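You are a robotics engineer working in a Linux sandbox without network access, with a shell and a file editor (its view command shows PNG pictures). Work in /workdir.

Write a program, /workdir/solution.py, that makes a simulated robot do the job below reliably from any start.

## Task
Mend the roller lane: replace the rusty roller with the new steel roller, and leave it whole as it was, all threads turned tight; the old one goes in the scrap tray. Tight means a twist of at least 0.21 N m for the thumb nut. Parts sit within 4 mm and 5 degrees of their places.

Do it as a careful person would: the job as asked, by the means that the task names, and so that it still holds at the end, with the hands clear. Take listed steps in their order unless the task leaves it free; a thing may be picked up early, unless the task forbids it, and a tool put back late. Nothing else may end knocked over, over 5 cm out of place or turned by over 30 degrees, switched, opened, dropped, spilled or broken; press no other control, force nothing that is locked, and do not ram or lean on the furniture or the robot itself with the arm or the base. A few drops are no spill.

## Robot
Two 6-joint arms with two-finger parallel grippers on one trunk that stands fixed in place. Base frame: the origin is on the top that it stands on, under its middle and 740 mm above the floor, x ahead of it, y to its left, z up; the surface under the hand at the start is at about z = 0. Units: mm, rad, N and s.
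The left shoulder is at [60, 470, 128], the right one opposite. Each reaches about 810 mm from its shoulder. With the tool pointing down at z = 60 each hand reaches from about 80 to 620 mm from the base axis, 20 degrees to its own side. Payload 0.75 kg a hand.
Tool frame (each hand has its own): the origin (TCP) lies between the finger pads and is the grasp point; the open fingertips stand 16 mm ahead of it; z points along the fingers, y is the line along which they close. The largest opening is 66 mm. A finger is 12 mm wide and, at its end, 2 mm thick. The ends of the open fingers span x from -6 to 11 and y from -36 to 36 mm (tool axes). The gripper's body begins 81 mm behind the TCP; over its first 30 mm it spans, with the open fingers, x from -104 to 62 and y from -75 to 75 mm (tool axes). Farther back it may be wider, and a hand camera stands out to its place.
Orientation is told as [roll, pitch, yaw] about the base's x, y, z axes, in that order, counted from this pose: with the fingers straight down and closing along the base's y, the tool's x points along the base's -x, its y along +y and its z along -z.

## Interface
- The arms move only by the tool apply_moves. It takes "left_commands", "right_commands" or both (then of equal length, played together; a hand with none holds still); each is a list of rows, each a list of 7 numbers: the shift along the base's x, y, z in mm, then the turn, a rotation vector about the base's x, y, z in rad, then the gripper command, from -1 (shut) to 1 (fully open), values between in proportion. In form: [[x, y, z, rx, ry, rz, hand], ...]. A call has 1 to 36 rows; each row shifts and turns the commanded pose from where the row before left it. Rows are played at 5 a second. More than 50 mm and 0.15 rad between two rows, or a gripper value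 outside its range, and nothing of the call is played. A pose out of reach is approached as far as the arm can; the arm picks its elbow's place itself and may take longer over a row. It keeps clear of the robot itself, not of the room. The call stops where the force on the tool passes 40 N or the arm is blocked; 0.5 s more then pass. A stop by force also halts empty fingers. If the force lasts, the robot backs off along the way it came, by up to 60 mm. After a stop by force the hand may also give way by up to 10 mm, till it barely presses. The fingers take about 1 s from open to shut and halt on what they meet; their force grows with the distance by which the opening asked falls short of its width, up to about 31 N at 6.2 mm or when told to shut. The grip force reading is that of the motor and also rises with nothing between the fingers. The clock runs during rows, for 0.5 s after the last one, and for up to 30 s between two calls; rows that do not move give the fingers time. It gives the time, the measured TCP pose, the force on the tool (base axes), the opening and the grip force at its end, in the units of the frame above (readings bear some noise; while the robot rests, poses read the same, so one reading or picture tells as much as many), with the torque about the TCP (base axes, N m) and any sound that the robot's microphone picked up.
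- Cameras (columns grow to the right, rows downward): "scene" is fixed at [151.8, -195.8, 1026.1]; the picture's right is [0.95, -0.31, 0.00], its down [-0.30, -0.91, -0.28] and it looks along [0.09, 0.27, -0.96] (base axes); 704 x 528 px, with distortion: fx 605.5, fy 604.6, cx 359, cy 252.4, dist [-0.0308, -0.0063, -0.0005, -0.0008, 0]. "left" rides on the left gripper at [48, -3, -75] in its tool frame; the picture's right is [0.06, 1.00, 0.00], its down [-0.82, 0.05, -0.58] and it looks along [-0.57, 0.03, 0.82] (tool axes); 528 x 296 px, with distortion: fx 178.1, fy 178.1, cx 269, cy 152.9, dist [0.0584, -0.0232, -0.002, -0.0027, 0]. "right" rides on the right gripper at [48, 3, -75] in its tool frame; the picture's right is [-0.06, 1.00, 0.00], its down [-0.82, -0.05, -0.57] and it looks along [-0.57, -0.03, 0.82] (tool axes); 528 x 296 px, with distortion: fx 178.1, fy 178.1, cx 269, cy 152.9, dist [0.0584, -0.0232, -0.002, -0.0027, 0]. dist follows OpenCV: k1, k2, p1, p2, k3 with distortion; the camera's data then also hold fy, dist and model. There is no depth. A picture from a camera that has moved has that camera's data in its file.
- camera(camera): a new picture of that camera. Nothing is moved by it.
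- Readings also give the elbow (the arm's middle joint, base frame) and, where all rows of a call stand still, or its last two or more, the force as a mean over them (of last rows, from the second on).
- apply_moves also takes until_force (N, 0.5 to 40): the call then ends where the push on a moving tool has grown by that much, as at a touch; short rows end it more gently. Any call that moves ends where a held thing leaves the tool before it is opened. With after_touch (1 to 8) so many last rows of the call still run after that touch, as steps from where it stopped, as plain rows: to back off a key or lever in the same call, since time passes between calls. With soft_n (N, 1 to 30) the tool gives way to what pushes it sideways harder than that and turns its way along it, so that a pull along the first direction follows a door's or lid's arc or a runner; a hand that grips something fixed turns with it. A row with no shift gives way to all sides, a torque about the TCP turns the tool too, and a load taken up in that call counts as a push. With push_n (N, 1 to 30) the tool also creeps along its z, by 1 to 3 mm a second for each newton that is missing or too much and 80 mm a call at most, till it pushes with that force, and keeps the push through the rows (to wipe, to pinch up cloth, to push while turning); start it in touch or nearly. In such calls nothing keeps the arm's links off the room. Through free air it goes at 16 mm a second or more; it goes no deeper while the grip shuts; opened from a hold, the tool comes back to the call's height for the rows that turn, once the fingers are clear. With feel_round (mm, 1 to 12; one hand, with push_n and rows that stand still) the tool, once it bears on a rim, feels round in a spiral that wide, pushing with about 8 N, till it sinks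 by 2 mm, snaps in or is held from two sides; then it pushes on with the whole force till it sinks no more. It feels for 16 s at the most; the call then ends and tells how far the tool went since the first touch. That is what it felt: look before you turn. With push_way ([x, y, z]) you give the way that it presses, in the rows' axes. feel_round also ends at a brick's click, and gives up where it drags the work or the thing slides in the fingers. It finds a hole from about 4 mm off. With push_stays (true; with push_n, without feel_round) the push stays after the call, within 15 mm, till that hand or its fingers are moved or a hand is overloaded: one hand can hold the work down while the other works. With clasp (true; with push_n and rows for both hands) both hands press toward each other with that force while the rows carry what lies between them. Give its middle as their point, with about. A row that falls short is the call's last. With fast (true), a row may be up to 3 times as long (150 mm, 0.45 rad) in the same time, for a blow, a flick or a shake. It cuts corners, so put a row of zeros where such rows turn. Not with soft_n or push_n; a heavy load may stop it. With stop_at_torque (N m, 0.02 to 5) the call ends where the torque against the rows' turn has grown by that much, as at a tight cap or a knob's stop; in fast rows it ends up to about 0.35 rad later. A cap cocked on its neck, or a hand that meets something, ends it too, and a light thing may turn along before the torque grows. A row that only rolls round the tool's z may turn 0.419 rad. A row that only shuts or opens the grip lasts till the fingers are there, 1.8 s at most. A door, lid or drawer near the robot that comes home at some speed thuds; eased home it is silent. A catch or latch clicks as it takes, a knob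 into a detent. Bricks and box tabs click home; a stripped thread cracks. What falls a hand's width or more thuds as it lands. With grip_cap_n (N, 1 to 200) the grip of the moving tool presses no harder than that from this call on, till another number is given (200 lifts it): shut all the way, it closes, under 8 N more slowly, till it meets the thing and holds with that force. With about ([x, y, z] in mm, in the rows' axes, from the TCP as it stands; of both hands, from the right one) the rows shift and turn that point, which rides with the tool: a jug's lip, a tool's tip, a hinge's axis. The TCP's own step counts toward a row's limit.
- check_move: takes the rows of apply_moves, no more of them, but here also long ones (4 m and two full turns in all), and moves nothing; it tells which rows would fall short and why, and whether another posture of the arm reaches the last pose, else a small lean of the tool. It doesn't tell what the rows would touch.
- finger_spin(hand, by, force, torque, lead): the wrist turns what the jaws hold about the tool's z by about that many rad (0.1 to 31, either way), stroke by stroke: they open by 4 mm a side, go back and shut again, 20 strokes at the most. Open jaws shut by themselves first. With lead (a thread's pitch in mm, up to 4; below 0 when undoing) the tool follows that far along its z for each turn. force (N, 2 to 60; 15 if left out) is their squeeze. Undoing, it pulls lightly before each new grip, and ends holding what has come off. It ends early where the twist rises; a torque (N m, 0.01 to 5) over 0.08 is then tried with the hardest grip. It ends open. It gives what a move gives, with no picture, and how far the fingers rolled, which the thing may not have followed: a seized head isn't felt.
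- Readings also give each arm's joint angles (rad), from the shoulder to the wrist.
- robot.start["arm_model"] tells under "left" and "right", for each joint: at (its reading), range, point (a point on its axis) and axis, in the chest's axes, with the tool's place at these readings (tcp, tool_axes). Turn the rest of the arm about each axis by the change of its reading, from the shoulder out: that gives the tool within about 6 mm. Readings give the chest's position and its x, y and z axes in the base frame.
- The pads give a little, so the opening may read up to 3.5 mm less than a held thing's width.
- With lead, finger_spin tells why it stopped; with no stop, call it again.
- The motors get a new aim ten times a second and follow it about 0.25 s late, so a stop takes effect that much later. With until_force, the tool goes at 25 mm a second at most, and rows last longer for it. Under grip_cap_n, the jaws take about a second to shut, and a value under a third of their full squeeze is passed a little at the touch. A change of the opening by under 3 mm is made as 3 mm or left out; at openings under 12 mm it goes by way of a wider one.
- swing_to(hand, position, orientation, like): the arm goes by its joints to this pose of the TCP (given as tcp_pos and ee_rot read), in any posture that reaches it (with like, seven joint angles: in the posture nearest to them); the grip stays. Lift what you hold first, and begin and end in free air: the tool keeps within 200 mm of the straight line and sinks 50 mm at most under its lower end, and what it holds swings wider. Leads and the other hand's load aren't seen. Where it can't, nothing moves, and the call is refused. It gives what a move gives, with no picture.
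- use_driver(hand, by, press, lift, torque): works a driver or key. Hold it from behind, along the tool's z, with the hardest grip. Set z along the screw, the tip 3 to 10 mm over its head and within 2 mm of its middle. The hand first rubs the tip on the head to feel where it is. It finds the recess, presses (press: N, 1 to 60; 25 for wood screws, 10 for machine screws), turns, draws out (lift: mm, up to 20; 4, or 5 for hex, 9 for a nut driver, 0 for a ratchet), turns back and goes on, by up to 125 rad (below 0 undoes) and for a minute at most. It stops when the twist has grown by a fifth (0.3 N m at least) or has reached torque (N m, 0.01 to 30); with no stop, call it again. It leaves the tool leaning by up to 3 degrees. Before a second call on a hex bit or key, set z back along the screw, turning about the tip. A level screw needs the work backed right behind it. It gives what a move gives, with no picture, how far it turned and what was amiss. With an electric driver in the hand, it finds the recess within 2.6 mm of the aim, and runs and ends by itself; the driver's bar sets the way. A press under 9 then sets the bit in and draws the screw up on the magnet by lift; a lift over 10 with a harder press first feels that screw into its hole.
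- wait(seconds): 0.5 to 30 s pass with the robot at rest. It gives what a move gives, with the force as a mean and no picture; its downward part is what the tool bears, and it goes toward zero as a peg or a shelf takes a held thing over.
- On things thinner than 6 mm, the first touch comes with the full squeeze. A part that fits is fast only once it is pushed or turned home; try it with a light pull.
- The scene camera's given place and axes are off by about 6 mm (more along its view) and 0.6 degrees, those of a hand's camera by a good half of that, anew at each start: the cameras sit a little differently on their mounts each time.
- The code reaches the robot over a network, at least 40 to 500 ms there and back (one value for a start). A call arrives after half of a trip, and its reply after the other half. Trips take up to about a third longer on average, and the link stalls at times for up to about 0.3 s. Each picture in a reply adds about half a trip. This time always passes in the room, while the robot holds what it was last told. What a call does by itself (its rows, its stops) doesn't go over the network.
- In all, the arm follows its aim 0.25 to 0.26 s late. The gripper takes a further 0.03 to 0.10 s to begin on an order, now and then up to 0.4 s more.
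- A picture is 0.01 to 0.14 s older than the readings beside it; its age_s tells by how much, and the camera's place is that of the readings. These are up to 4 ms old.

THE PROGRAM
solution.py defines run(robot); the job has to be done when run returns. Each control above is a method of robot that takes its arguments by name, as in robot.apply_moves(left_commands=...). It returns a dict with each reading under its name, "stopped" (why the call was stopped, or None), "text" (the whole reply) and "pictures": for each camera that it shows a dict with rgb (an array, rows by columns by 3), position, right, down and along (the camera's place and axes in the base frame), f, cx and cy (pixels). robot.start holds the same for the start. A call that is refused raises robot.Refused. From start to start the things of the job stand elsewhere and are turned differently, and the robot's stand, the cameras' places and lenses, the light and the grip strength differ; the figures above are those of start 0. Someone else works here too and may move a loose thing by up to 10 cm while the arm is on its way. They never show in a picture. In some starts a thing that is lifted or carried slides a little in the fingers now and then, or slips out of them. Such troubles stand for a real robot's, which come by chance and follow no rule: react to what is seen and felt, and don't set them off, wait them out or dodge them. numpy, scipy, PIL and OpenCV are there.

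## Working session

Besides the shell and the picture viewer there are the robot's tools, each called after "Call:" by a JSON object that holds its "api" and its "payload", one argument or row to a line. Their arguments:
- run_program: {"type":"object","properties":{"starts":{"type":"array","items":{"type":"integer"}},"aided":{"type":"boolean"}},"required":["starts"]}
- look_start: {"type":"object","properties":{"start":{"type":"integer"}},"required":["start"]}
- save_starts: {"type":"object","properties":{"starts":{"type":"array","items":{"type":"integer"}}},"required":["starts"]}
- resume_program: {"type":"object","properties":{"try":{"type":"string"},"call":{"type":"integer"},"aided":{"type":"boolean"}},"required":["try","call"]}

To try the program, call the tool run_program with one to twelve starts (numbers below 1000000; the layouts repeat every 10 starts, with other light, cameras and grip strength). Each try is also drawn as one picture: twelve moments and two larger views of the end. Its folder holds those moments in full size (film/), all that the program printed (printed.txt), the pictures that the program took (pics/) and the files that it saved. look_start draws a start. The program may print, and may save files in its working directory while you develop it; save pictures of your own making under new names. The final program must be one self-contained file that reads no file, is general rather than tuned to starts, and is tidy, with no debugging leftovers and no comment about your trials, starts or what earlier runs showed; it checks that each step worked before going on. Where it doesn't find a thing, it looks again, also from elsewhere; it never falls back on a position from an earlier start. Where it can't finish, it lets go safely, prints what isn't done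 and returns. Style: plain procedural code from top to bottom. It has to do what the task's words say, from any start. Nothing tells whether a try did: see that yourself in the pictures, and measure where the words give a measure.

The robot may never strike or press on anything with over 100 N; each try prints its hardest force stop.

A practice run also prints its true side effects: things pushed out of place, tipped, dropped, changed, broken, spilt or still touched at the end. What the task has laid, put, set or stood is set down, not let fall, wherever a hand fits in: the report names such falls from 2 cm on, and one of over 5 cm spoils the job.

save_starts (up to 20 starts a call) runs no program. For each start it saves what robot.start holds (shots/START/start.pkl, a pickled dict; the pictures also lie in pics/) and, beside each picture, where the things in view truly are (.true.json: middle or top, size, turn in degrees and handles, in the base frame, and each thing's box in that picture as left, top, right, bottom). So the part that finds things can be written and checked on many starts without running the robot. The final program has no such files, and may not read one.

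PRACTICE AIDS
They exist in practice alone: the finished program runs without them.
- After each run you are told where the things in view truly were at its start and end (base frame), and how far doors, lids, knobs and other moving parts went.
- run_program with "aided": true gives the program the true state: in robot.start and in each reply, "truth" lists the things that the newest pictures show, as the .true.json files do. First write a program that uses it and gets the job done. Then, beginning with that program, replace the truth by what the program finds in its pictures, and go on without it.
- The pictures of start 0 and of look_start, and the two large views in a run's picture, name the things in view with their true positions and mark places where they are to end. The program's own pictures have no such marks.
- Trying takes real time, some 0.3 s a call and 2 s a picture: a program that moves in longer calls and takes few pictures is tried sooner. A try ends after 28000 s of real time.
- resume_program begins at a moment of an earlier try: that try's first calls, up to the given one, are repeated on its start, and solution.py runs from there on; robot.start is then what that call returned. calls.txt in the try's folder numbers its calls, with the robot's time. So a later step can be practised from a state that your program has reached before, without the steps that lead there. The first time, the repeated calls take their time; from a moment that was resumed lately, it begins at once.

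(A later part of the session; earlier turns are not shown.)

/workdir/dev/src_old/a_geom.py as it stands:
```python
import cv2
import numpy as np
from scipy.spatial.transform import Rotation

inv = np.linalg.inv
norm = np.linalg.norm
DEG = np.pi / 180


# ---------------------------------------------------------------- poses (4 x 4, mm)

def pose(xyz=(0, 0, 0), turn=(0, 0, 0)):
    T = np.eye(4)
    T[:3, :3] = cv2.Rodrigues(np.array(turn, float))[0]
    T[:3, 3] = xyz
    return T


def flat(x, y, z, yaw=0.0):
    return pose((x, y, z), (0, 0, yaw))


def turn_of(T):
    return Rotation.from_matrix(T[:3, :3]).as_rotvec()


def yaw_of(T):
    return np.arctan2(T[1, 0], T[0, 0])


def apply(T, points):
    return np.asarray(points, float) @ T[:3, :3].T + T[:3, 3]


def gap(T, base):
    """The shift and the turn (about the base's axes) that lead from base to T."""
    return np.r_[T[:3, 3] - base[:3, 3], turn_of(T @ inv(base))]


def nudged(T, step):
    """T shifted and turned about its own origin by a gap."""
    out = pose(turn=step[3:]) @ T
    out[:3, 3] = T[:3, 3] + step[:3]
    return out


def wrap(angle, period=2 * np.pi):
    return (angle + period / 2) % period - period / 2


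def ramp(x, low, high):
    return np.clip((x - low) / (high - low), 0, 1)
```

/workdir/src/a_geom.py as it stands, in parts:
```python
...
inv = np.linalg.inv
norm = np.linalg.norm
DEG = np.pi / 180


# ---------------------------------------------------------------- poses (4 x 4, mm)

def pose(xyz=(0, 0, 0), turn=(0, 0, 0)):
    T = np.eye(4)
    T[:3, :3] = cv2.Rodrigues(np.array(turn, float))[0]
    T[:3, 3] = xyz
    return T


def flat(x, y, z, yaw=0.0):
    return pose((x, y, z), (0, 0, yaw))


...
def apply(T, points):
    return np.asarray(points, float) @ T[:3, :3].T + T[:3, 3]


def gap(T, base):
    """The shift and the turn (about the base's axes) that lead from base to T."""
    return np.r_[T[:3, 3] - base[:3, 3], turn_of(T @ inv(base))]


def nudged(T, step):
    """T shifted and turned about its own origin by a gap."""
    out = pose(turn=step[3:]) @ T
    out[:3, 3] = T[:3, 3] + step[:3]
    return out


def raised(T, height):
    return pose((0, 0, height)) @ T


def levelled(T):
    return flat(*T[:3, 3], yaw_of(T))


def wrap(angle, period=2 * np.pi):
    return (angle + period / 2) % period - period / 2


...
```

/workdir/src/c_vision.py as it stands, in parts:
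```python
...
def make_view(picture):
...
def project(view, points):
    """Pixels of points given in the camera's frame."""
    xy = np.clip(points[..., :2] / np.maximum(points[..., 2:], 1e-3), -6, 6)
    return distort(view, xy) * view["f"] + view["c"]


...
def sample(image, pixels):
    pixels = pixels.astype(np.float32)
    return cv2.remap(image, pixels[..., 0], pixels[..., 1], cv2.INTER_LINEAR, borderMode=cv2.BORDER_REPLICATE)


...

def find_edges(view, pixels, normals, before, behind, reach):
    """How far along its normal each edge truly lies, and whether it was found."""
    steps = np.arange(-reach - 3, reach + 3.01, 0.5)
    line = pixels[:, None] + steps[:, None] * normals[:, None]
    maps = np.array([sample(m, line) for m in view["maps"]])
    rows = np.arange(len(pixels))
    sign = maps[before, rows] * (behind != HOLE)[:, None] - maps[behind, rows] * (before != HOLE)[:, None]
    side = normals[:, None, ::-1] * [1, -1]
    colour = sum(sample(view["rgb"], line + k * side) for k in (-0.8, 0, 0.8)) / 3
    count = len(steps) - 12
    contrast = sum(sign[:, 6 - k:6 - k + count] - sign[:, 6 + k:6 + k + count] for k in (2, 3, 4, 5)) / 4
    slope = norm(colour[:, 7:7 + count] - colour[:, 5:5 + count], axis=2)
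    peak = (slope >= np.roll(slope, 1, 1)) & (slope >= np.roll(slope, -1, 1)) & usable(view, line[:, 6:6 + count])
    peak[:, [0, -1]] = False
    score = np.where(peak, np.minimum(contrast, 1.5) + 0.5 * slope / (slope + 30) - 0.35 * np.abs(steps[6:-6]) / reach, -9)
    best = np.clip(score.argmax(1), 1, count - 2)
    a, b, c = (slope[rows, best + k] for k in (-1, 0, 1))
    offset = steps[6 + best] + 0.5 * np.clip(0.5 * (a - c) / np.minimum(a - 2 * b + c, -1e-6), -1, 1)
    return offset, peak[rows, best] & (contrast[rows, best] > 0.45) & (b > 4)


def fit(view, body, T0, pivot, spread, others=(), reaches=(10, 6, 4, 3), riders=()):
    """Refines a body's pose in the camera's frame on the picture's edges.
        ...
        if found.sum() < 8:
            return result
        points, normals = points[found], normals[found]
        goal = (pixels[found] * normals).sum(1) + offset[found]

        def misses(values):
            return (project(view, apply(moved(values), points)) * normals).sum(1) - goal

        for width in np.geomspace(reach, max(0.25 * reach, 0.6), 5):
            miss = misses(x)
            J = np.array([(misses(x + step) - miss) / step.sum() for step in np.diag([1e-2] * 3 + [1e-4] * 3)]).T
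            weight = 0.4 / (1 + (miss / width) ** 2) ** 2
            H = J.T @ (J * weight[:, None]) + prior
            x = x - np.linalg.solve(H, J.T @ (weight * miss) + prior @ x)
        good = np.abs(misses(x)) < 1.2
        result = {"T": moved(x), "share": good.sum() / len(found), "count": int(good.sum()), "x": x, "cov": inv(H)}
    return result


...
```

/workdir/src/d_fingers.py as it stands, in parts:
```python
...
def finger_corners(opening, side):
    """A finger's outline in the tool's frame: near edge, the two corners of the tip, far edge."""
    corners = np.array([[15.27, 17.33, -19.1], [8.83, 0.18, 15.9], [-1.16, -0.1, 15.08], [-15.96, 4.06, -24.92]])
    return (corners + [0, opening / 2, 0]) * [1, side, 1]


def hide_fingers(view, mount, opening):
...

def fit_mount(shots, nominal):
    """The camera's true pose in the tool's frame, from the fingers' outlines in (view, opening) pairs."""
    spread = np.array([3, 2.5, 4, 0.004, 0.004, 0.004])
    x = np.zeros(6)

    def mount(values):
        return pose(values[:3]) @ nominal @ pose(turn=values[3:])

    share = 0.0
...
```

```bash
cd /workdir; python3 - <<'E'
s=open('/workdir/src/a_geom.py').read()
s=s.replace('''DEG = np.pi / 180
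''','''DEG = np.pi / 180


class Trouble(Exception):
    """A step did not work."""
''')
open('/workdir/src/a_geom.py','w').write(s)
E
cat > src/e_arm.py <<'E'

# ---------------------------------------------------------------- the arms
# An arm is a dict. Its joints stick within a dead band round their aim, and its true pose differs from the read
# one by an error that is learnt from the hand camera: joint offsets, a shift of the whole arm and a local rest.

JOINTS = [0, 1, 3, 4, 5, 6]
DEAD_BAND = np.array([4.5, 7.0, 5.0, 2.0, 2.2, 2.5]) / 1000
JOINT_STEP = np.array([1.0, 1.5, 1.5, 2.0, 2.0, 2.0]) / 1000
LOCAL_ERROR = np.array([1.2, 1.2, 1.2, 0.007, 0.007, 0.007])
FULL_OPENING = 66.0
POINT_DOWN = pose(turn=(0, np.pi, 0))


def make_arm(robot, hand):
    start = robot.start
    model = start["arm_model"][hand]
    chest = pose(start["chest position"])
    home = pose(apply(chest, model["tcp"]))
    home[:3, :3] = Rotation.from_matrix(np.array(model["tool_axes"]).T).as_matrix()
    axes = np.array(model["axis"])[JOINTS]
    spread = np.r_[np.array([1.5, 1.5, 1.5, 3, 3, 3]) * DEG, 9, 9, 4, np.array([0.4, 0.4, 0.7]) * DEG, LOCAL_ERROR]
    arm = {"robot": robot, "hand": hand, "home": home, "at": np.array(model["at"])[JOINTS],
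           "axes": axes / norm(axes, axis=1, keepdims=True), "points": apply(chest, model["point"])[JOINTS],
           "range": np.array(model["range"])[JOINTS], "grip": 1.0, "held": None, "lead": np.zeros(6),
           "error": np.zeros(18), "cov": np.diag(spread ** 2)}
    note(arm, start)
    arm["aim"], arm["seen_from"], arm["shoulder"] = arm["q"], read_pose(arm), arm["points"][0, :2]
    view = make_view(start["pictures"][hand])
    arm["mount"] = fit_mount(view, reading(arm, "opening"), inv(read_pose(arm)) @ view["T"])
    return arm


def reading(arm, name):
    return np.array(arm["reply"][arm["hand"] + "_" + name], float)


def read_pose(arm):
    T = pose(reading(arm, "tcp_pos"))
    T[:3, :3] = Rotation.from_euler("xyz", reading(arm, "ee_rot")).as_matrix()
    return T @ POINT_DOWN


def note(arm, reply):
    """Takes in a reply. The tool's pose is read more finely than the joints, so it refines them."""
    arm["reply"] = reply
    q = reading(arm, "joint angles")[JOINTS]
    T, J = forward(arm, q)
    arm["q"] = q + np.clip(np.linalg.lstsq(J, gap(read_pose(arm), T), rcond=None)[0], -0.004, 0.004)


def forward(arm, q):
    """The tool's pose as read at these joint angles, and its Jacobian."""
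    T = np.eye(4)
    axes, points = np.zeros((6, 3)), np.zeros((6, 3))
    for k in range(6):
        axes[k], points[k] = T[:3, :3] @ arm["axes"][k], apply(T, arm["points"][k])
        step = pose(turn=arm["axes"][k] * (q[k] - arm["at"][k]))
        step[:3, 3] = arm["points"][k] - step[:3, :3] @ arm["points"][k]
        T = T @ step
    T = T @ arm["home"]
    return T, np.c_[np.cross(axes, T[:3, 3] - points), axes].T


def shift_terms(lever):
    """What a small shift and turn about a point do to a pose that lies at this lever from it."""
    terms = np.eye(6)
    terms[:3, 3:] = np.cross(np.eye(3), lever).T
    return terms


def error_terms(T, J):
    return np.c_[J, shift_terms(T[:3, 3] - [300, 0, 0]), np.eye(6)]


def true_forward(arm, q):
    T, J = forward(arm, q)
    return nudged(T, error_terms(T, J) @ arm["error"]), J


def where(arm):
    """The best estimate of the tool's true pose."""
    return true_forward(arm, arm["q"])[0]


def solve(arm, goal, q):
    """The joint angles near q that truly put the tool at the goal, or None."""
    for _ in range(30):
        T, J = true_forward(arm, q)
        miss = gap(goal, T)
        if norm(miss[:3]) < 0.02 and norm(miss[3:]) < 1e-4:
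            return q
        step = np.linalg.lstsq(J, miss, rcond=None)[0]
        q = q + step * min(1, 0.4 / np.abs(step).max())
    return None


def posture(arm, goal):
    """The joint angles of the usual posture for a pose, or None if it is out of reach."""
    reach = goal[:2, 3] - arm["shoulder"]
    if not 170 < norm(reach) < 700:
        return None
    q = np.array([np.arctan2(reach[1], reach[0]) * arm["axes"][0, 2], 0.1, 1.5, 0.0, 1.5, 0.0])
    T, J = forward(arm, q)
    turn = T[:3, :3].T @ goal[:3, 0]
    q[5] = np.arctan2(turn[1], turn[0]) * np.sign(J[3:, 5] @ T[:3, 2])
    q = solve(arm, goal, q)
    if q is None:
        return None
    q[5] = wrap(q[5])
    inside = (q > arm["range"][:, 0] + 0.05) & (q < arm["range"][:, 1] - 0.05)
    return q if inside.all() and q[2] > 0.4 and q[4] > 0.3 else None


def send(arm, steps, **options):
    """Plays steps of the tool. Returns why the arm stopped early, or None."""
    rows = [[float(value) for value in step] + [arm["grip"]] for step in steps]
    for first in range(0, len(rows), 36):
        note(arm, arm["robot"].apply_moves(**{arm["hand"] + "_commands": rows[first:first + 36]}, **options))
        if arm["reply"]["stopped"]:
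            arm["aim"], arm["lead"] = arm["q"], np.zeros(6)
            break
    if arm["held"] and reading(arm, "opening") < 0.6 * arm["held"]["width"]:
        raise Trouble(f"the {arm['held']['name']} slipped out of the fingers")
    return arm["reply"]["stopped"]


def follow(arm, path, free=True):
    """Leads the joints along a path of angles, each aim set ahead by the dead band.

    In free air the joints rest one dead band behind their aim, which tells anew where that aim is.
    """
    if free:
        arm["aim"] = arm["q"] + arm["lead"]
    steps, last, before = [], arm["q"], forward(arm, arm["aim"])[0]
    for q in path:
        moving = np.abs(q - last) > JOINT_STEP
        arm["lead"] = np.where(moving, np.sign(q - last) * DEAD_BAND, arm["lead"])
        last = np.where(moving, q, last)
        arm["aim"] = q + arm["lead"]
        T = forward(arm, arm["aim"])[0]
        step = gap(T, before)
        parts = int(max(norm(step[:3]) / 48, norm(step[3:]) / 0.145)) + 1
        steps += [step / parts] * parts
        before = T
    stopped = send(arm, steps)
    if stopped:
        raise Trouble(f"the {arm['hand']} arm was stopped: {stopped}")


def line(arm, goal, step=15.0, free=True):
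    """Moves the tool straight to a pose near by."""
    start, q, path = where(arm), arm["q"], []
    way = gap(goal, start)
    count = int(max(norm(way[:3]) / step, norm(way[3:]) / 0.1)) + 1
    for k in range(1, count + 1):
        q = solve(arm, nudged(start, way * k / count), q)
        if q is None:
            raise Trouble(f"a pose is out of the {arm['hand']} arm's reach")
        path.append(q)
    follow(arm, path, free)


def route(arm, first, last):
    """Joint angles along a swing that does not sag on its way, and begins and ends gently."""
    low, high = (true_forward(arm, q)[0][2, 3] for q in (first, last))
    count = int(np.max(np.abs(last - first) / [0.07, 0.1, 0.1, 0.12, 0.12, 0.14])) + 2
    path = []
    for share in (1 - np.cos(np.linspace(0, np.pi, count + 1)[1:])) / 2:
        q = first + share * (last - first)
        T = true_forward(arm, q)[0]
        level = solve(arm, raised(T, low + share * (high - low) - T[2, 3]), q)
        path.append(q if level is None else level)
    return path


def settle(arm, goal, within=0.8, tries=5):
    """Corrects the tool's place in free air."""
    for _ in range(tries):
        miss = gap(goal, where(arm))
        if max(norm(miss[:2]), abs(miss[2]) / 2, 60 * norm(miss[3:5]), 120 * abs(miss[5])) < within:
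            return
        line(arm, raised(goal, -miss[2] * (abs(miss[2]) < 1.5 * within)))


def lower(arm, goal, step=2.5, push=6.0):
    """Lowers the tool onto a pose in short steps, till it is there or meets something. Returns how far above it ends."""
    asked = left = where(arm)[2, 3] - goal[2, 3]
    drag = [3.0]
    while left > 0.7 and left - asked < 12:
        asked -= min(step, left)
        line(arm, raised(goal, asked), free=False)
        before, left = left, where(arm)[2, 3] - goal[2, 3]
        extra, stalled = reading(arm, "force")[2] - np.median(drag), before - left < 0.4 * min(step, before)
        if extra > push * (1 if stalled else 1.7):
            break
        if not stalled:
            drag.append(reading(arm, "force")[2])
    return left


def ease(arm):
    """Takes the push off what the tool touches."""
    follow(arm, [arm["q"]], free=False)


def roll(arm, angle, step=0.4, **options):
    """Turns the wrist alone; a positive angle is anticlockwise, seen from above. Returns why it stopped, or None."""
    T, J = forward(arm, arm["aim"])
    count = int(abs(angle) / step) + 1
    arm["aim"] = arm["aim"] - np.eye(6)[5] * np.sign(J[3:, 5] @ T[:3, 2]) * angle
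    arm["lead"][5] = np.copysign(DEAD_BAND[5], arm["aim"][5] - arm["q"][5])
    return send(arm, [np.r_[0, 0, 0, -T[:3, 2] * angle / count]] * count, **options)


def wrist(arm, q=None):
    """The wrist's angle, anticlockwise as seen from above."""
    T, J = forward(arm, arm["q"] if q is None else q)
    return -(arm["q"] if q is None else q)[5] * np.sign(J[3:, 5] @ T[:3, 2])


def set_grip(arm, opening, **options):
    """Returns the opening that the fingers come to."""
    grip = float(np.clip(2 * opening / FULL_OPENING - 1, -1, 1))
    if grip != arm["grip"]:
        arm["grip"] = grip
        send(arm, [np.zeros(6)], **options)
    return float(reading(arm, "opening"))


def take_view(arm):
    view = make_view(arm["robot"].camera(camera=arm["hand"])["pictures"][arm["hand"]])
    view["T"] = where(arm) @ arm["mount"]
    hide_fingers(view, arm["mount"], float(reading(arm, "opening")))
    return view


def locate(arm, view, thing, doubt, riders=()):
    """Corrects both the arm's error and a thing's pose from a picture. Returns whether the thing was seen there.

    doubt is how far the thing may be off: sideways, in height and in its turn.
    """
    T, J = forward(arm, arm["q"])
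    terms = error_terms(T, J)
    kept = 0.9 * np.exp(-norm(gap(T, arm["seen_from"]) * [1, 1, 1, 60, 60, 60]) / 150)
    fade = np.r_[np.ones(12), np.full(6, kept)]
    error = arm["error"] * fade
    cov = arm["cov"] * np.outer(fade, fade) + np.diag(np.r_[np.zeros(12), LOCAL_ERROR ** 2 * (1 - kept ** 2)])
    tool = nudged(T, terms @ error)
    own = shift_terms(tool[:3, 3] - thing["at"][:3, 3]) * [doubt[0], doubt[0], doubt[1], 0, 0, doubt[2]]
    expected = terms @ cov @ terms.T + own @ own.T
    eye = inv(tool @ arm["mount"])
    blur = np.sqrt(np.trace(expected[:3, :3])) + 150 * np.sqrt(np.trace(expected[3:, 3:]))
    hiders = [(arm["held"]["body"], inv(arm["mount"]) @ arm["in_hand"])] if arm["held"] else []
    result = fit(view, thing["body"], eye @ thing["at"], eye @ pose(tool[:3, 3]), expected, hiders,
                 (20, 14, 9, 6, 4, 3) if blur > 14 else (10, 6, 4, 3), riders)
    if result["share"] < 0.45 or result["count"] < 25:
        return False
    gain = cov @ terms.T @ inv(expected)
    arm["error"] = error + gain @ gap(thing["at"] @ inv(result["T"]) @ inv(arm["mount"]), tool)
    arm["cov"], arm["seen_from"] = cov - gain @ (expected - result["cov"]) @ gain.T, T
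    view["T"] = where(arm) @ arm["mount"]
    height = thing["at"][2, 3]
    thing["at"] = levelled(view["T"] @ result["T"])
    if not doubt[1]:
        thing["at"][2, 3] = height
    return True

E
python3 - <<'E'
s=open('/workdir/src/d_fingers.py').read()
a=s.index('def fit_mount')
s=s[:a]+'''def fit_mount(view, opening, nominal):
    """The camera's true pose in the tool's frame, from the fingers' outlines in its picture."""
    spread = np.array([3, 2.5, 4, 0.004, 0.004, 0.004])
    points, tangents = [], []
    for side in (-1, 1):
        corners = finger_corners(opening, side)
        for k, shares in enumerate((np.linspace(0.1, 0.92, 14), np.linspace(0.25, 0.75, 6), np.linspace(0.08, 0.95, 14))):
            points.append(corners[k] + np.outer(shares, corners[k + 1] - corners[k]))
            tangents.append(np.tile(side * (corners[k + 1] - corners[k]), (len(shares), 1)))
    points, tangents = np.vstack(points), np.vstack(tangents)
    rows = np.arange(len(points))

    def mount(values):
        return pose(values[:3]) @ nominal @ pose(turn=values[3:])

    x = np.zeros(6)
    for reach in (20, 14, 9, 5, 3, 3):
        pixels = project(view, apply(inv(mount(x)), points))
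        way = project(view, apply(inv(mount(x)), points + 0.01 * tangents)) - pixels
        normals = way[:, ::-1] * [-1, 1] / norm(way, axis=1, keepdims=True)
        steps = np.arange(-reach - 1, reach + 1.01, 0.5)
        red = sample(view["rgb"][:, :, 0], pixels[:, None] + steps[:, None] * normals[:, None])
        rise = red[:, 4:] - red[:, :-4]
        best = np.clip((rise / (red[:, 4:] + red[:, :-4] + 30) * (red[:, :-4] < 80)).argmax(1), 1, rise.shape[1] - 2)
        for _ in range(2):
            best = np.clip(best + np.argmax([rise[rows, best + k] for k in (-1, 0, 1)], 0) - 1, 1, rise.shape[1] - 2)
        goal = (pixels * normals).sum(1) + steps[best + 2] + 0.5 * summit(rise, best)

        def misses(values):
            return (project(view, apply(inv(mount(values)), points)) * normals).sum(1) - goal

        x, _ = refine(misses, x, 2.0 * (rise[rows, best] > 15), np.diag(spread ** -2), reach)
    return mount(x)

'''
open('/workdir/src/d_fingers.py','w').write(s)
s=open('/workdir/src/c_vision.py').read()
s=s.replace('''def find_edges(''','''def summit(curves, best):
    """Where between its neighbours each curve's peak lies, in steps."""
    a, b, c = (curves[np.arange(len(best)), best + k] for k in (-1, 0, 1))
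    return np.clip(0.5 * (a - c) / np.minimum(a - 2 * b + c, -1e-6), -1, 1)


def refine(misses, x, trust, prior, reach):
    """Robust least squares on misses in pixels over a shift and a turn. Returns them and their covariance."""
    for width in np.geomspace(reach, max(0.22 * reach, 0.55), 5):
        miss = misses(x)
        J = np.array([(misses(x + step) - miss) / step.sum() for step in np.diag([1e-2] * 3 + [1e-4] * 3)]).T
        weight = trust / (1 + (miss / width) ** 2) ** 2
        cov = inv(J.T @ (J * weight[:, None]) + prior)
        x = x - cov @ (J.T @ (weight * miss) + prior @ x)
    return x, cov


def find_edges(''')
s=s.replace('''    a, b, c = (slope[rows, best + k] for k in (-1, 0, 1))
    offset = steps[6 + best] + 0.5 * np.clip(0.5 * (a - c) / np.minimum(a - 2 * b + c, -1e-6), -1, 1)
    return offset, peak[rows, best] & (contrast[rows, best] > 0.45) & (b > 4)
''','''    return steps[6 + best] + 0.5 * summit(slope, best), peak[rows, best] & (contrast[rows, best] > 0.45) & (slope[rows, best] > 4)
''')
a=s.index('        for width in np.geomspace(reach, max(0.25'); b=s.index('        good = np.abs')
s=s[:a]+'        x, cov = refine(misses, x, 0.4, prior, reach)\n'+s[b:]
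s=s.replace('"x": x, "cov": inv(H)}','"x": x, "cov": cov}')
open('/workdir/src/c_vision.py','w').write(s)
E
cat > dev/z.py <<'E'
exec(open('dev/v.py').read())
old={}
for f in sorted(glob.glob('/workdir/dev/src_old/*.py')): exec(open(f).read(),old)
class R: pass
for s in range(0,20,2):
    r=R(); r.start=start(s); o=[]
    for h in ('left','right'):
        a=make_arm(r,h); b=old['make_arm'](r,h); m,sh=old['fit_mount']([(old['make_view'](r.start['pictures'][h]),66.)],b['mount'])
        o+=[a['mount'][:3,3],a['mount'][:3,3]-m[:3,3],round(sh,2)]
    print(s,*o)
a=make_arm(r,'left'); t=time.time()
for rad in (180,220,300,400,500,540,560,580,600):
    print(rad,[None if (q:=posture(a,flat(60+rad*0.6,470-rad*0.8,z,0.3)@POINT_DOWN)) is None else np.round(q,2).tolist() for z in (20,150,260)])
print(time.time()-t, wrist(a), a['q'])
E
python3 dev/z.py
```

```text
0 [ 51.19  -2.15 -77.67] [ 0.  0. -0.] 0.99 [ 47.33   4.15 -71.78] [0. 0. 0.] 0.99
2 [ 49.18  -3.48 -73.3 ] [ 0.01 -0.01  0.01] 0.88 [ 45.42  -0.95 -68.03] [-0.01  0.01  0.  ] 1.0
4 [ 47.04  -4.62 -73.83] [-0.01 -0.    0.  ] 0.96 [ 49.64   0.49 -77.55] [-0.02  0.    0.  ] 1.0
6 [ 47.89  -1.21 -78.86] [ 0.06  0.01 -0.15] 0.97 [ 49.38   3.32 -71.64] [ 0.06  0.01 -0.15] 1.0
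8 [ 41.54  -3.92 -69.97] [ 0.07 -0.02 -0.16] 0.93 [ 50.45   0.09 -78.96] [ 0.07  0.02 -0.15] 1.0
10 [ 49.56  -1.25 -77.39] [ 0.   -0.    0.01] 1.0 [ 51.14   2.62 -80.1 ] [0.   0.01 0.  ] 1.0
12 [ 46.72  -1.82 -71.68] [ 0.07 -0.02 -0.15] 0.99 [ 46.19   5.36 -71.58] [ 0.07  0.01 -0.14] 1.0
14 [ 50.52  -6.36 -75.89] [-0. -0.  0.] 1.0 [ 47.93   3.4  -77.71] [ 0. -0.  0.] 1.0
16 [ 47.81  -0.41 -73.62] [-0.06  0.01  0.15] 0.97 [ 48.25   0.09 -77.95] [-0.07  0.01  0.15] 1.0
18 [ 47.45  -5.85 -82.25] [-0.06  0.01  0.15] 0.96 [ 44.78   2.74 -75.8 ] [-0.06  0.01  0.13] 1.0
180 [[0.93, -0.3, 2.66, 0.0, 0.78, 1.23], [0.93, -0.58, 2.36, 0.0, 1.36, 1.23], [0.93, -0.58, 1.99, 0.0, 1.73, 1.23]]
220 [[0.93, -0.16, 2.53, 0.0, 0.78, 1.23], [0.93, -0.43, 2.25, 0.0, 1.32, 1.23], [0.93, -0.45, 1.9, 0.0, 1.69, 1.23]]
300 [[0.93, 0.07, 2.25, 0.0, 0.83, 1.23], [0.93, -0.16, 2.01, 0.0, 1.29, 1.23], [0.93, -0.19, 1.68, 0.0, 1.66, 1.23]]
400 [[0.93, 0.33, 1.85, 0.0, 0.96, 1.23], [0.93, 0.16, 1.63, 0.0, 1.35, 1.23], [0.93, 0.15, 1.28, 0.0, 1.72, 1.23]]
500 [[0.93, 0.62, 1.35, 0.0, 1.17, 1.23], [0.93, 0.52, 1.08, 0.0, 1.54, 1.23], [0.93, 0.65, 0.47, 0.0, 2.02, 1.23]]
540 [[0.93, 0.77, 1.08, 0.0, 1.29, 1.23], [0.93, 0.72, 0.74, 0.0, 1.69, 1.23], None]
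560 [[0.93, 0.86, 0.91, 0.0, 1.37, 1.23], [0.93, 0.89, 0.41, 0.0, 1.84, 1.23], None]
580 [[0.93, 0.97, 0.69, 0.0, 1.48, 1.23], None, None]
600 [None, None, None]
0.08316254615783691 0.6149157540850498 [ 0.61 -0.28  1.38 -0.    2.05  0.61]
```

```bash
cd /workdir && ls -la . src dev && cat src/a_geom.py src/b_model.py
```

```text
.:
total 64
drwxr-xr-x  9 agent agent  4096 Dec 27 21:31 .
drwxr-xr-x 22 root  root   4096 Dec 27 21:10 ..
drwxr-xr-x  2 agent agent  4096 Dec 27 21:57 __pycache__
drwxr-xr-x  3 agent agent  4096 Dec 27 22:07 dev
drwxr-xr-x  2 agent agent  4096 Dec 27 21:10 pics
drwxr-xr-x 14 agent agent  4096 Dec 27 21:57 runs
drwxr-xr-x 22 agent agent  4096 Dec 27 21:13 shots
-rw-r--r--  1 agent agent 28141 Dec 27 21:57 solution.py
drwxr-xr-x  2 agent agent  4096 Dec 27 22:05 src
drwxr-xr-x  3 agent agent  4096 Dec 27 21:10 start0

dev:
total 610860
drwxr-xr-x 3 agent agent      4096 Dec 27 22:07 .
drwxr-xr-x 9 agent agent      4096 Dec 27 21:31 ..
-rw-r--r-- 1 agent agent      1715 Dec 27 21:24 base0.py
-rw-r--r-- 1 agent agent      1373 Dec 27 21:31 devtail.py
-rw-r--r-- 1 agent agent       226 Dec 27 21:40 embed.py
-rw-r--r-- 1 agent agent 611925112 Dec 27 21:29 keep.pkl
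-rwxr-xr-x 1 agent agent       110 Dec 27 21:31 mk.sh
-rw-r--r-- 1 agent agent      3823 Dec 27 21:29 mounts.pkl
-rw-r--r-- 1 agent agent       888 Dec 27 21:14 ov.py
-rw-r--r-- 1 agent agent   2051600 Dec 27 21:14 ov0.png
-rw-r--r-- 1 agent agent   2102314 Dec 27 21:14 ov12.png
-rw-r--r-- 1 agent agent   2179297 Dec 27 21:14 ov16.png
-rw-r--r-- 1 agent agent   2139724 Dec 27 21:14 ov4.png
-rw-r--r-- 1 agent agent   2203861 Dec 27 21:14 ov8.png
-rw-r--r-- 1 agent agent       719 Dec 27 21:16 show.py
drwxr-xr-x 2 agent agent      4096 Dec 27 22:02 src_old
-rw-r--r-- 1 agent agent       416 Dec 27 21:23 t1.py
-rw-r--r-- 1 agent agent      3849 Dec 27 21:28 t2.py
-rw-r--r-- 1 agent agent       826 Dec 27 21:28 t3.py
-rw-r--r-- 1 agent agent      1147 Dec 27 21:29 t4.py
-rw-r--r-- 1 agent agent      3358 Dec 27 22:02 v.py
-rw-r--r-- 1 agent agent      1094 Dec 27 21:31 x1.py
-rw-r--r-- 1 agent agent      2167 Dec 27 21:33 x2.py
-rw-r--r-- 1 agent agent      7168 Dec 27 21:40 x3.py
-rw-r--r-- 1 agent agent      1017 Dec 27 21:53 x4.py
-rw-r--r-- 1 agent agent       940 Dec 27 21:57 x5.py
-rw-r--r-- 1 agent agent   2809683 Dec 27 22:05 z.png
-rw-r--r-- 1 agent agent       707 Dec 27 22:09 z.py

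src:
total 48
drwxr-xr-x 2 agent agent  4096 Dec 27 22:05 .
drwxr-xr-x 9 agent agent  4096 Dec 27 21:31 ..
-rw-r--r-- 1 agent agent  1342 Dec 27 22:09 a_geom.py
-rw-r--r-- 1 agent agent  3796 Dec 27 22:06 b_model.py
-rw-r--r-- 1 agent agent 13816 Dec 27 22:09 c_vision.py
-rw-r--r-- 1 agent agent  2882 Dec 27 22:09 d_fingers.py
-rw-r--r-- 1 agent agent 11057 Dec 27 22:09 e_arm.py
import cv2
import numpy as np
from scipy.spatial.transform import Rotation

inv = np.linalg.inv
norm = np.linalg.norm
DEG = np.pi / 180


class Trouble(Exception):
    """A step did not work."""


# ---------------------------------------------------------------- poses (4 x 4, mm)

def pose(xyz=(0, 0, 0), turn=(0, 0, 0)):
    T = np.eye(4)
    T[:3, :3] = cv2.Rodrigues(np.array(turn, float))[0]
    T[:3, 3] = xyz
    return T


def flat(x, y, z, yaw=0.0):
    return pose((x, y, z), (0, 0, yaw))


def turn_of(T):
    return Rotation.from_matrix(T[:3, :3]).as_rotvec()


def yaw_of(T):
    return np.arctan2(T[1, 0], T[0, 0])


def apply(T, points):
    return np.asarray(points, float) @ T[:3, :3].T + T[:3, 3]


def gap(T, base):
    """The shift and the turn (about the base's axes) that lead from base to T."""
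    return np.r_[T[:3, 3] - base[:3, 3], turn_of(T @ inv(base))]


def nudged(T, step):
    """T shifted and turned about its own origin by a gap."""
    out = pose(turn=step[3:]) @ T
    out[:3, 3] = T[:3, 3] + step[:3]
    return out


def raised(T, height):
    return pose((0, 0, height)) @ T


def levelled(T):
    return flat(*T[:3, 3], yaw_of(T))


def wrap(angle, period=2 * np.pi):
    return (angle + period / 2) % period - period / 2


def ramp(x, low, high):
    return np.clip((x - low) / (high - low), 0, 1)


# ---------------------------------------------------------------- the things, in mm
# The lane's frame: x along the bars, y along the rollers, z up from the bench.
# A part's frame: in its middle, x along its length, z up.

BENCH, BLUE, YELLOW, RED, RUST, STEEL, GREY, HOLE = range(8)

SIDE_Y, PIN_X = 85.5, 110.0
SLOTS = 55.0 * (np.arange(6) - 2.5)
AXLE_Z, PIN_TOP, STUD_TOP = 45.0, 85.0, 102.0
PITCH = 1.25


def box(centre, size, stuff):
    return None, np.array(centre, float), np.array(size, float) / 2, stuff


def rod(axis, centre, diameter, length, stuff):
    half = np.full(3, diameter / 2)
    half[axis] = length / 2
    return axis, np.array(centre, float), half, stuff


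def make_body(solids):
    """A body is a list of boxes and rods, with points along their sharp edges."""
    points, tangents = [], []
    for axis, centre, half, _ in solids:
        for k in range(3) if axis is None else [axis]:
            along, u, v = np.roll(np.eye(3), -k, 0)
            if axis is None:
                steps = np.arange(0.5 - half[k], half[k], 1.0)
                for a, b in ((-1, -1), (-1, 1), (1, -1), (1, 1)):
                    points.append(centre + half * (a * u + b * v) + np.outer(steps, along))
                    tangents.append(np.tile(along, (len(steps), 1)))
            else:
                angles = np.linspace(0, 2 * np.pi, max(24, int(6 * half[k - 1])), endpoint=False)[:, None]
                for end in (-1, 1):
                    points.append(centre + half * (end * along + np.cos(angles) * u + np.sin(angles) * v))
                    tangents.append(np.cos(angles) * v - np.sin(angles) * u)
    return {"solids": solids, "points": np.vstack(points), "tangents": np.vstack(tangents)}


def placed(solids, T):
    """The solids at a pose that is turned by quarter turns only."""
    swap = np.round(np.abs(T[:3, :3]))
    return [(axis if axis is None else int(swap[:, axis].argmax()), apply(T, centre), swap @ half, stuff)
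            for axis, centre, half, stuff in solids]


def frame_solids():
    solids = [box((x, 0, 9.5), (36, 221, 19), BLUE) for x in (-PIN_X, PIN_X)]
    teeth = np.r_[-164, np.c_[SLOTS - 5.8, SLOTS + 5.8].ravel(), 164].reshape(-1, 2)
    for y in (-SIDE_Y, SIDE_Y):
        solids.append(box((0, y, 29.5), (328, 18, 23), BLUE))
        solids += [box(((a + b) / 2, y, 45.5), (b - a, 18, 9), BLUE) for a, b in teeth]
        solids.append(rod(2, (0, y, STUD_TOP - 7.5), 8, 14, STEEL))
        solids += [rod(2, (x, y, PIN_TOP - 4), 6, 6, STEEL) for x in (-PIN_X, PIN_X)]
    return solids


def roller_solids(stuff):
    return [rod(0, (0, 0, 0), 32, 143.5, stuff), rod(0, (0, 0, 0), 8, 184, STEEL)]


def bar_solids(height, stuff):
    holes = [rod(2, (x, 0, height / 2), size, 0.1, HOLE) for x, size in ((-PIN_X, 7), (0, 9.6), (PIN_X, 7))]
    return [box((0, 0, 0), (330, 18, height), stuff)] + holes


def nut_solids():
    return [rod(2, (0, 0, 3), 30.3, 10, RED), rod(2, (0, 0, 0.05), 15.5, 16.1, YELLOW), rod(2, (0, 0, 8.1), 8, 0.1, HOLE)]


def make_thing(name, solids, **facts):
    """at is the thing's pose in the room; place is its pose in the lane's frame while it sits there."""
    body = make_body(solids)
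    return {"name": name, "body": body, "half": np.abs(body["points"]).max(0), "at": None, "place": None, **facts}


def make_roller(name, stuff):
    return make_thing(name, roller_solids(stuff), kind="roller", width=32, hold=flat(2, 0, 8))


def make_bar(name, height, stuff, home):
    return make_thing(name, bar_solids(height, stuff), kind="bar", width=18, hold=flat(3.8, 0, 18.5 - height / 2 + (height > 20) * 4),
                      home=home, place=home)


def make_nut(name, home):
    return make_thing(name, nut_solids(), kind="nut", width=30, hold=flat(0, 0, 11.5), home=home, place=home)
```

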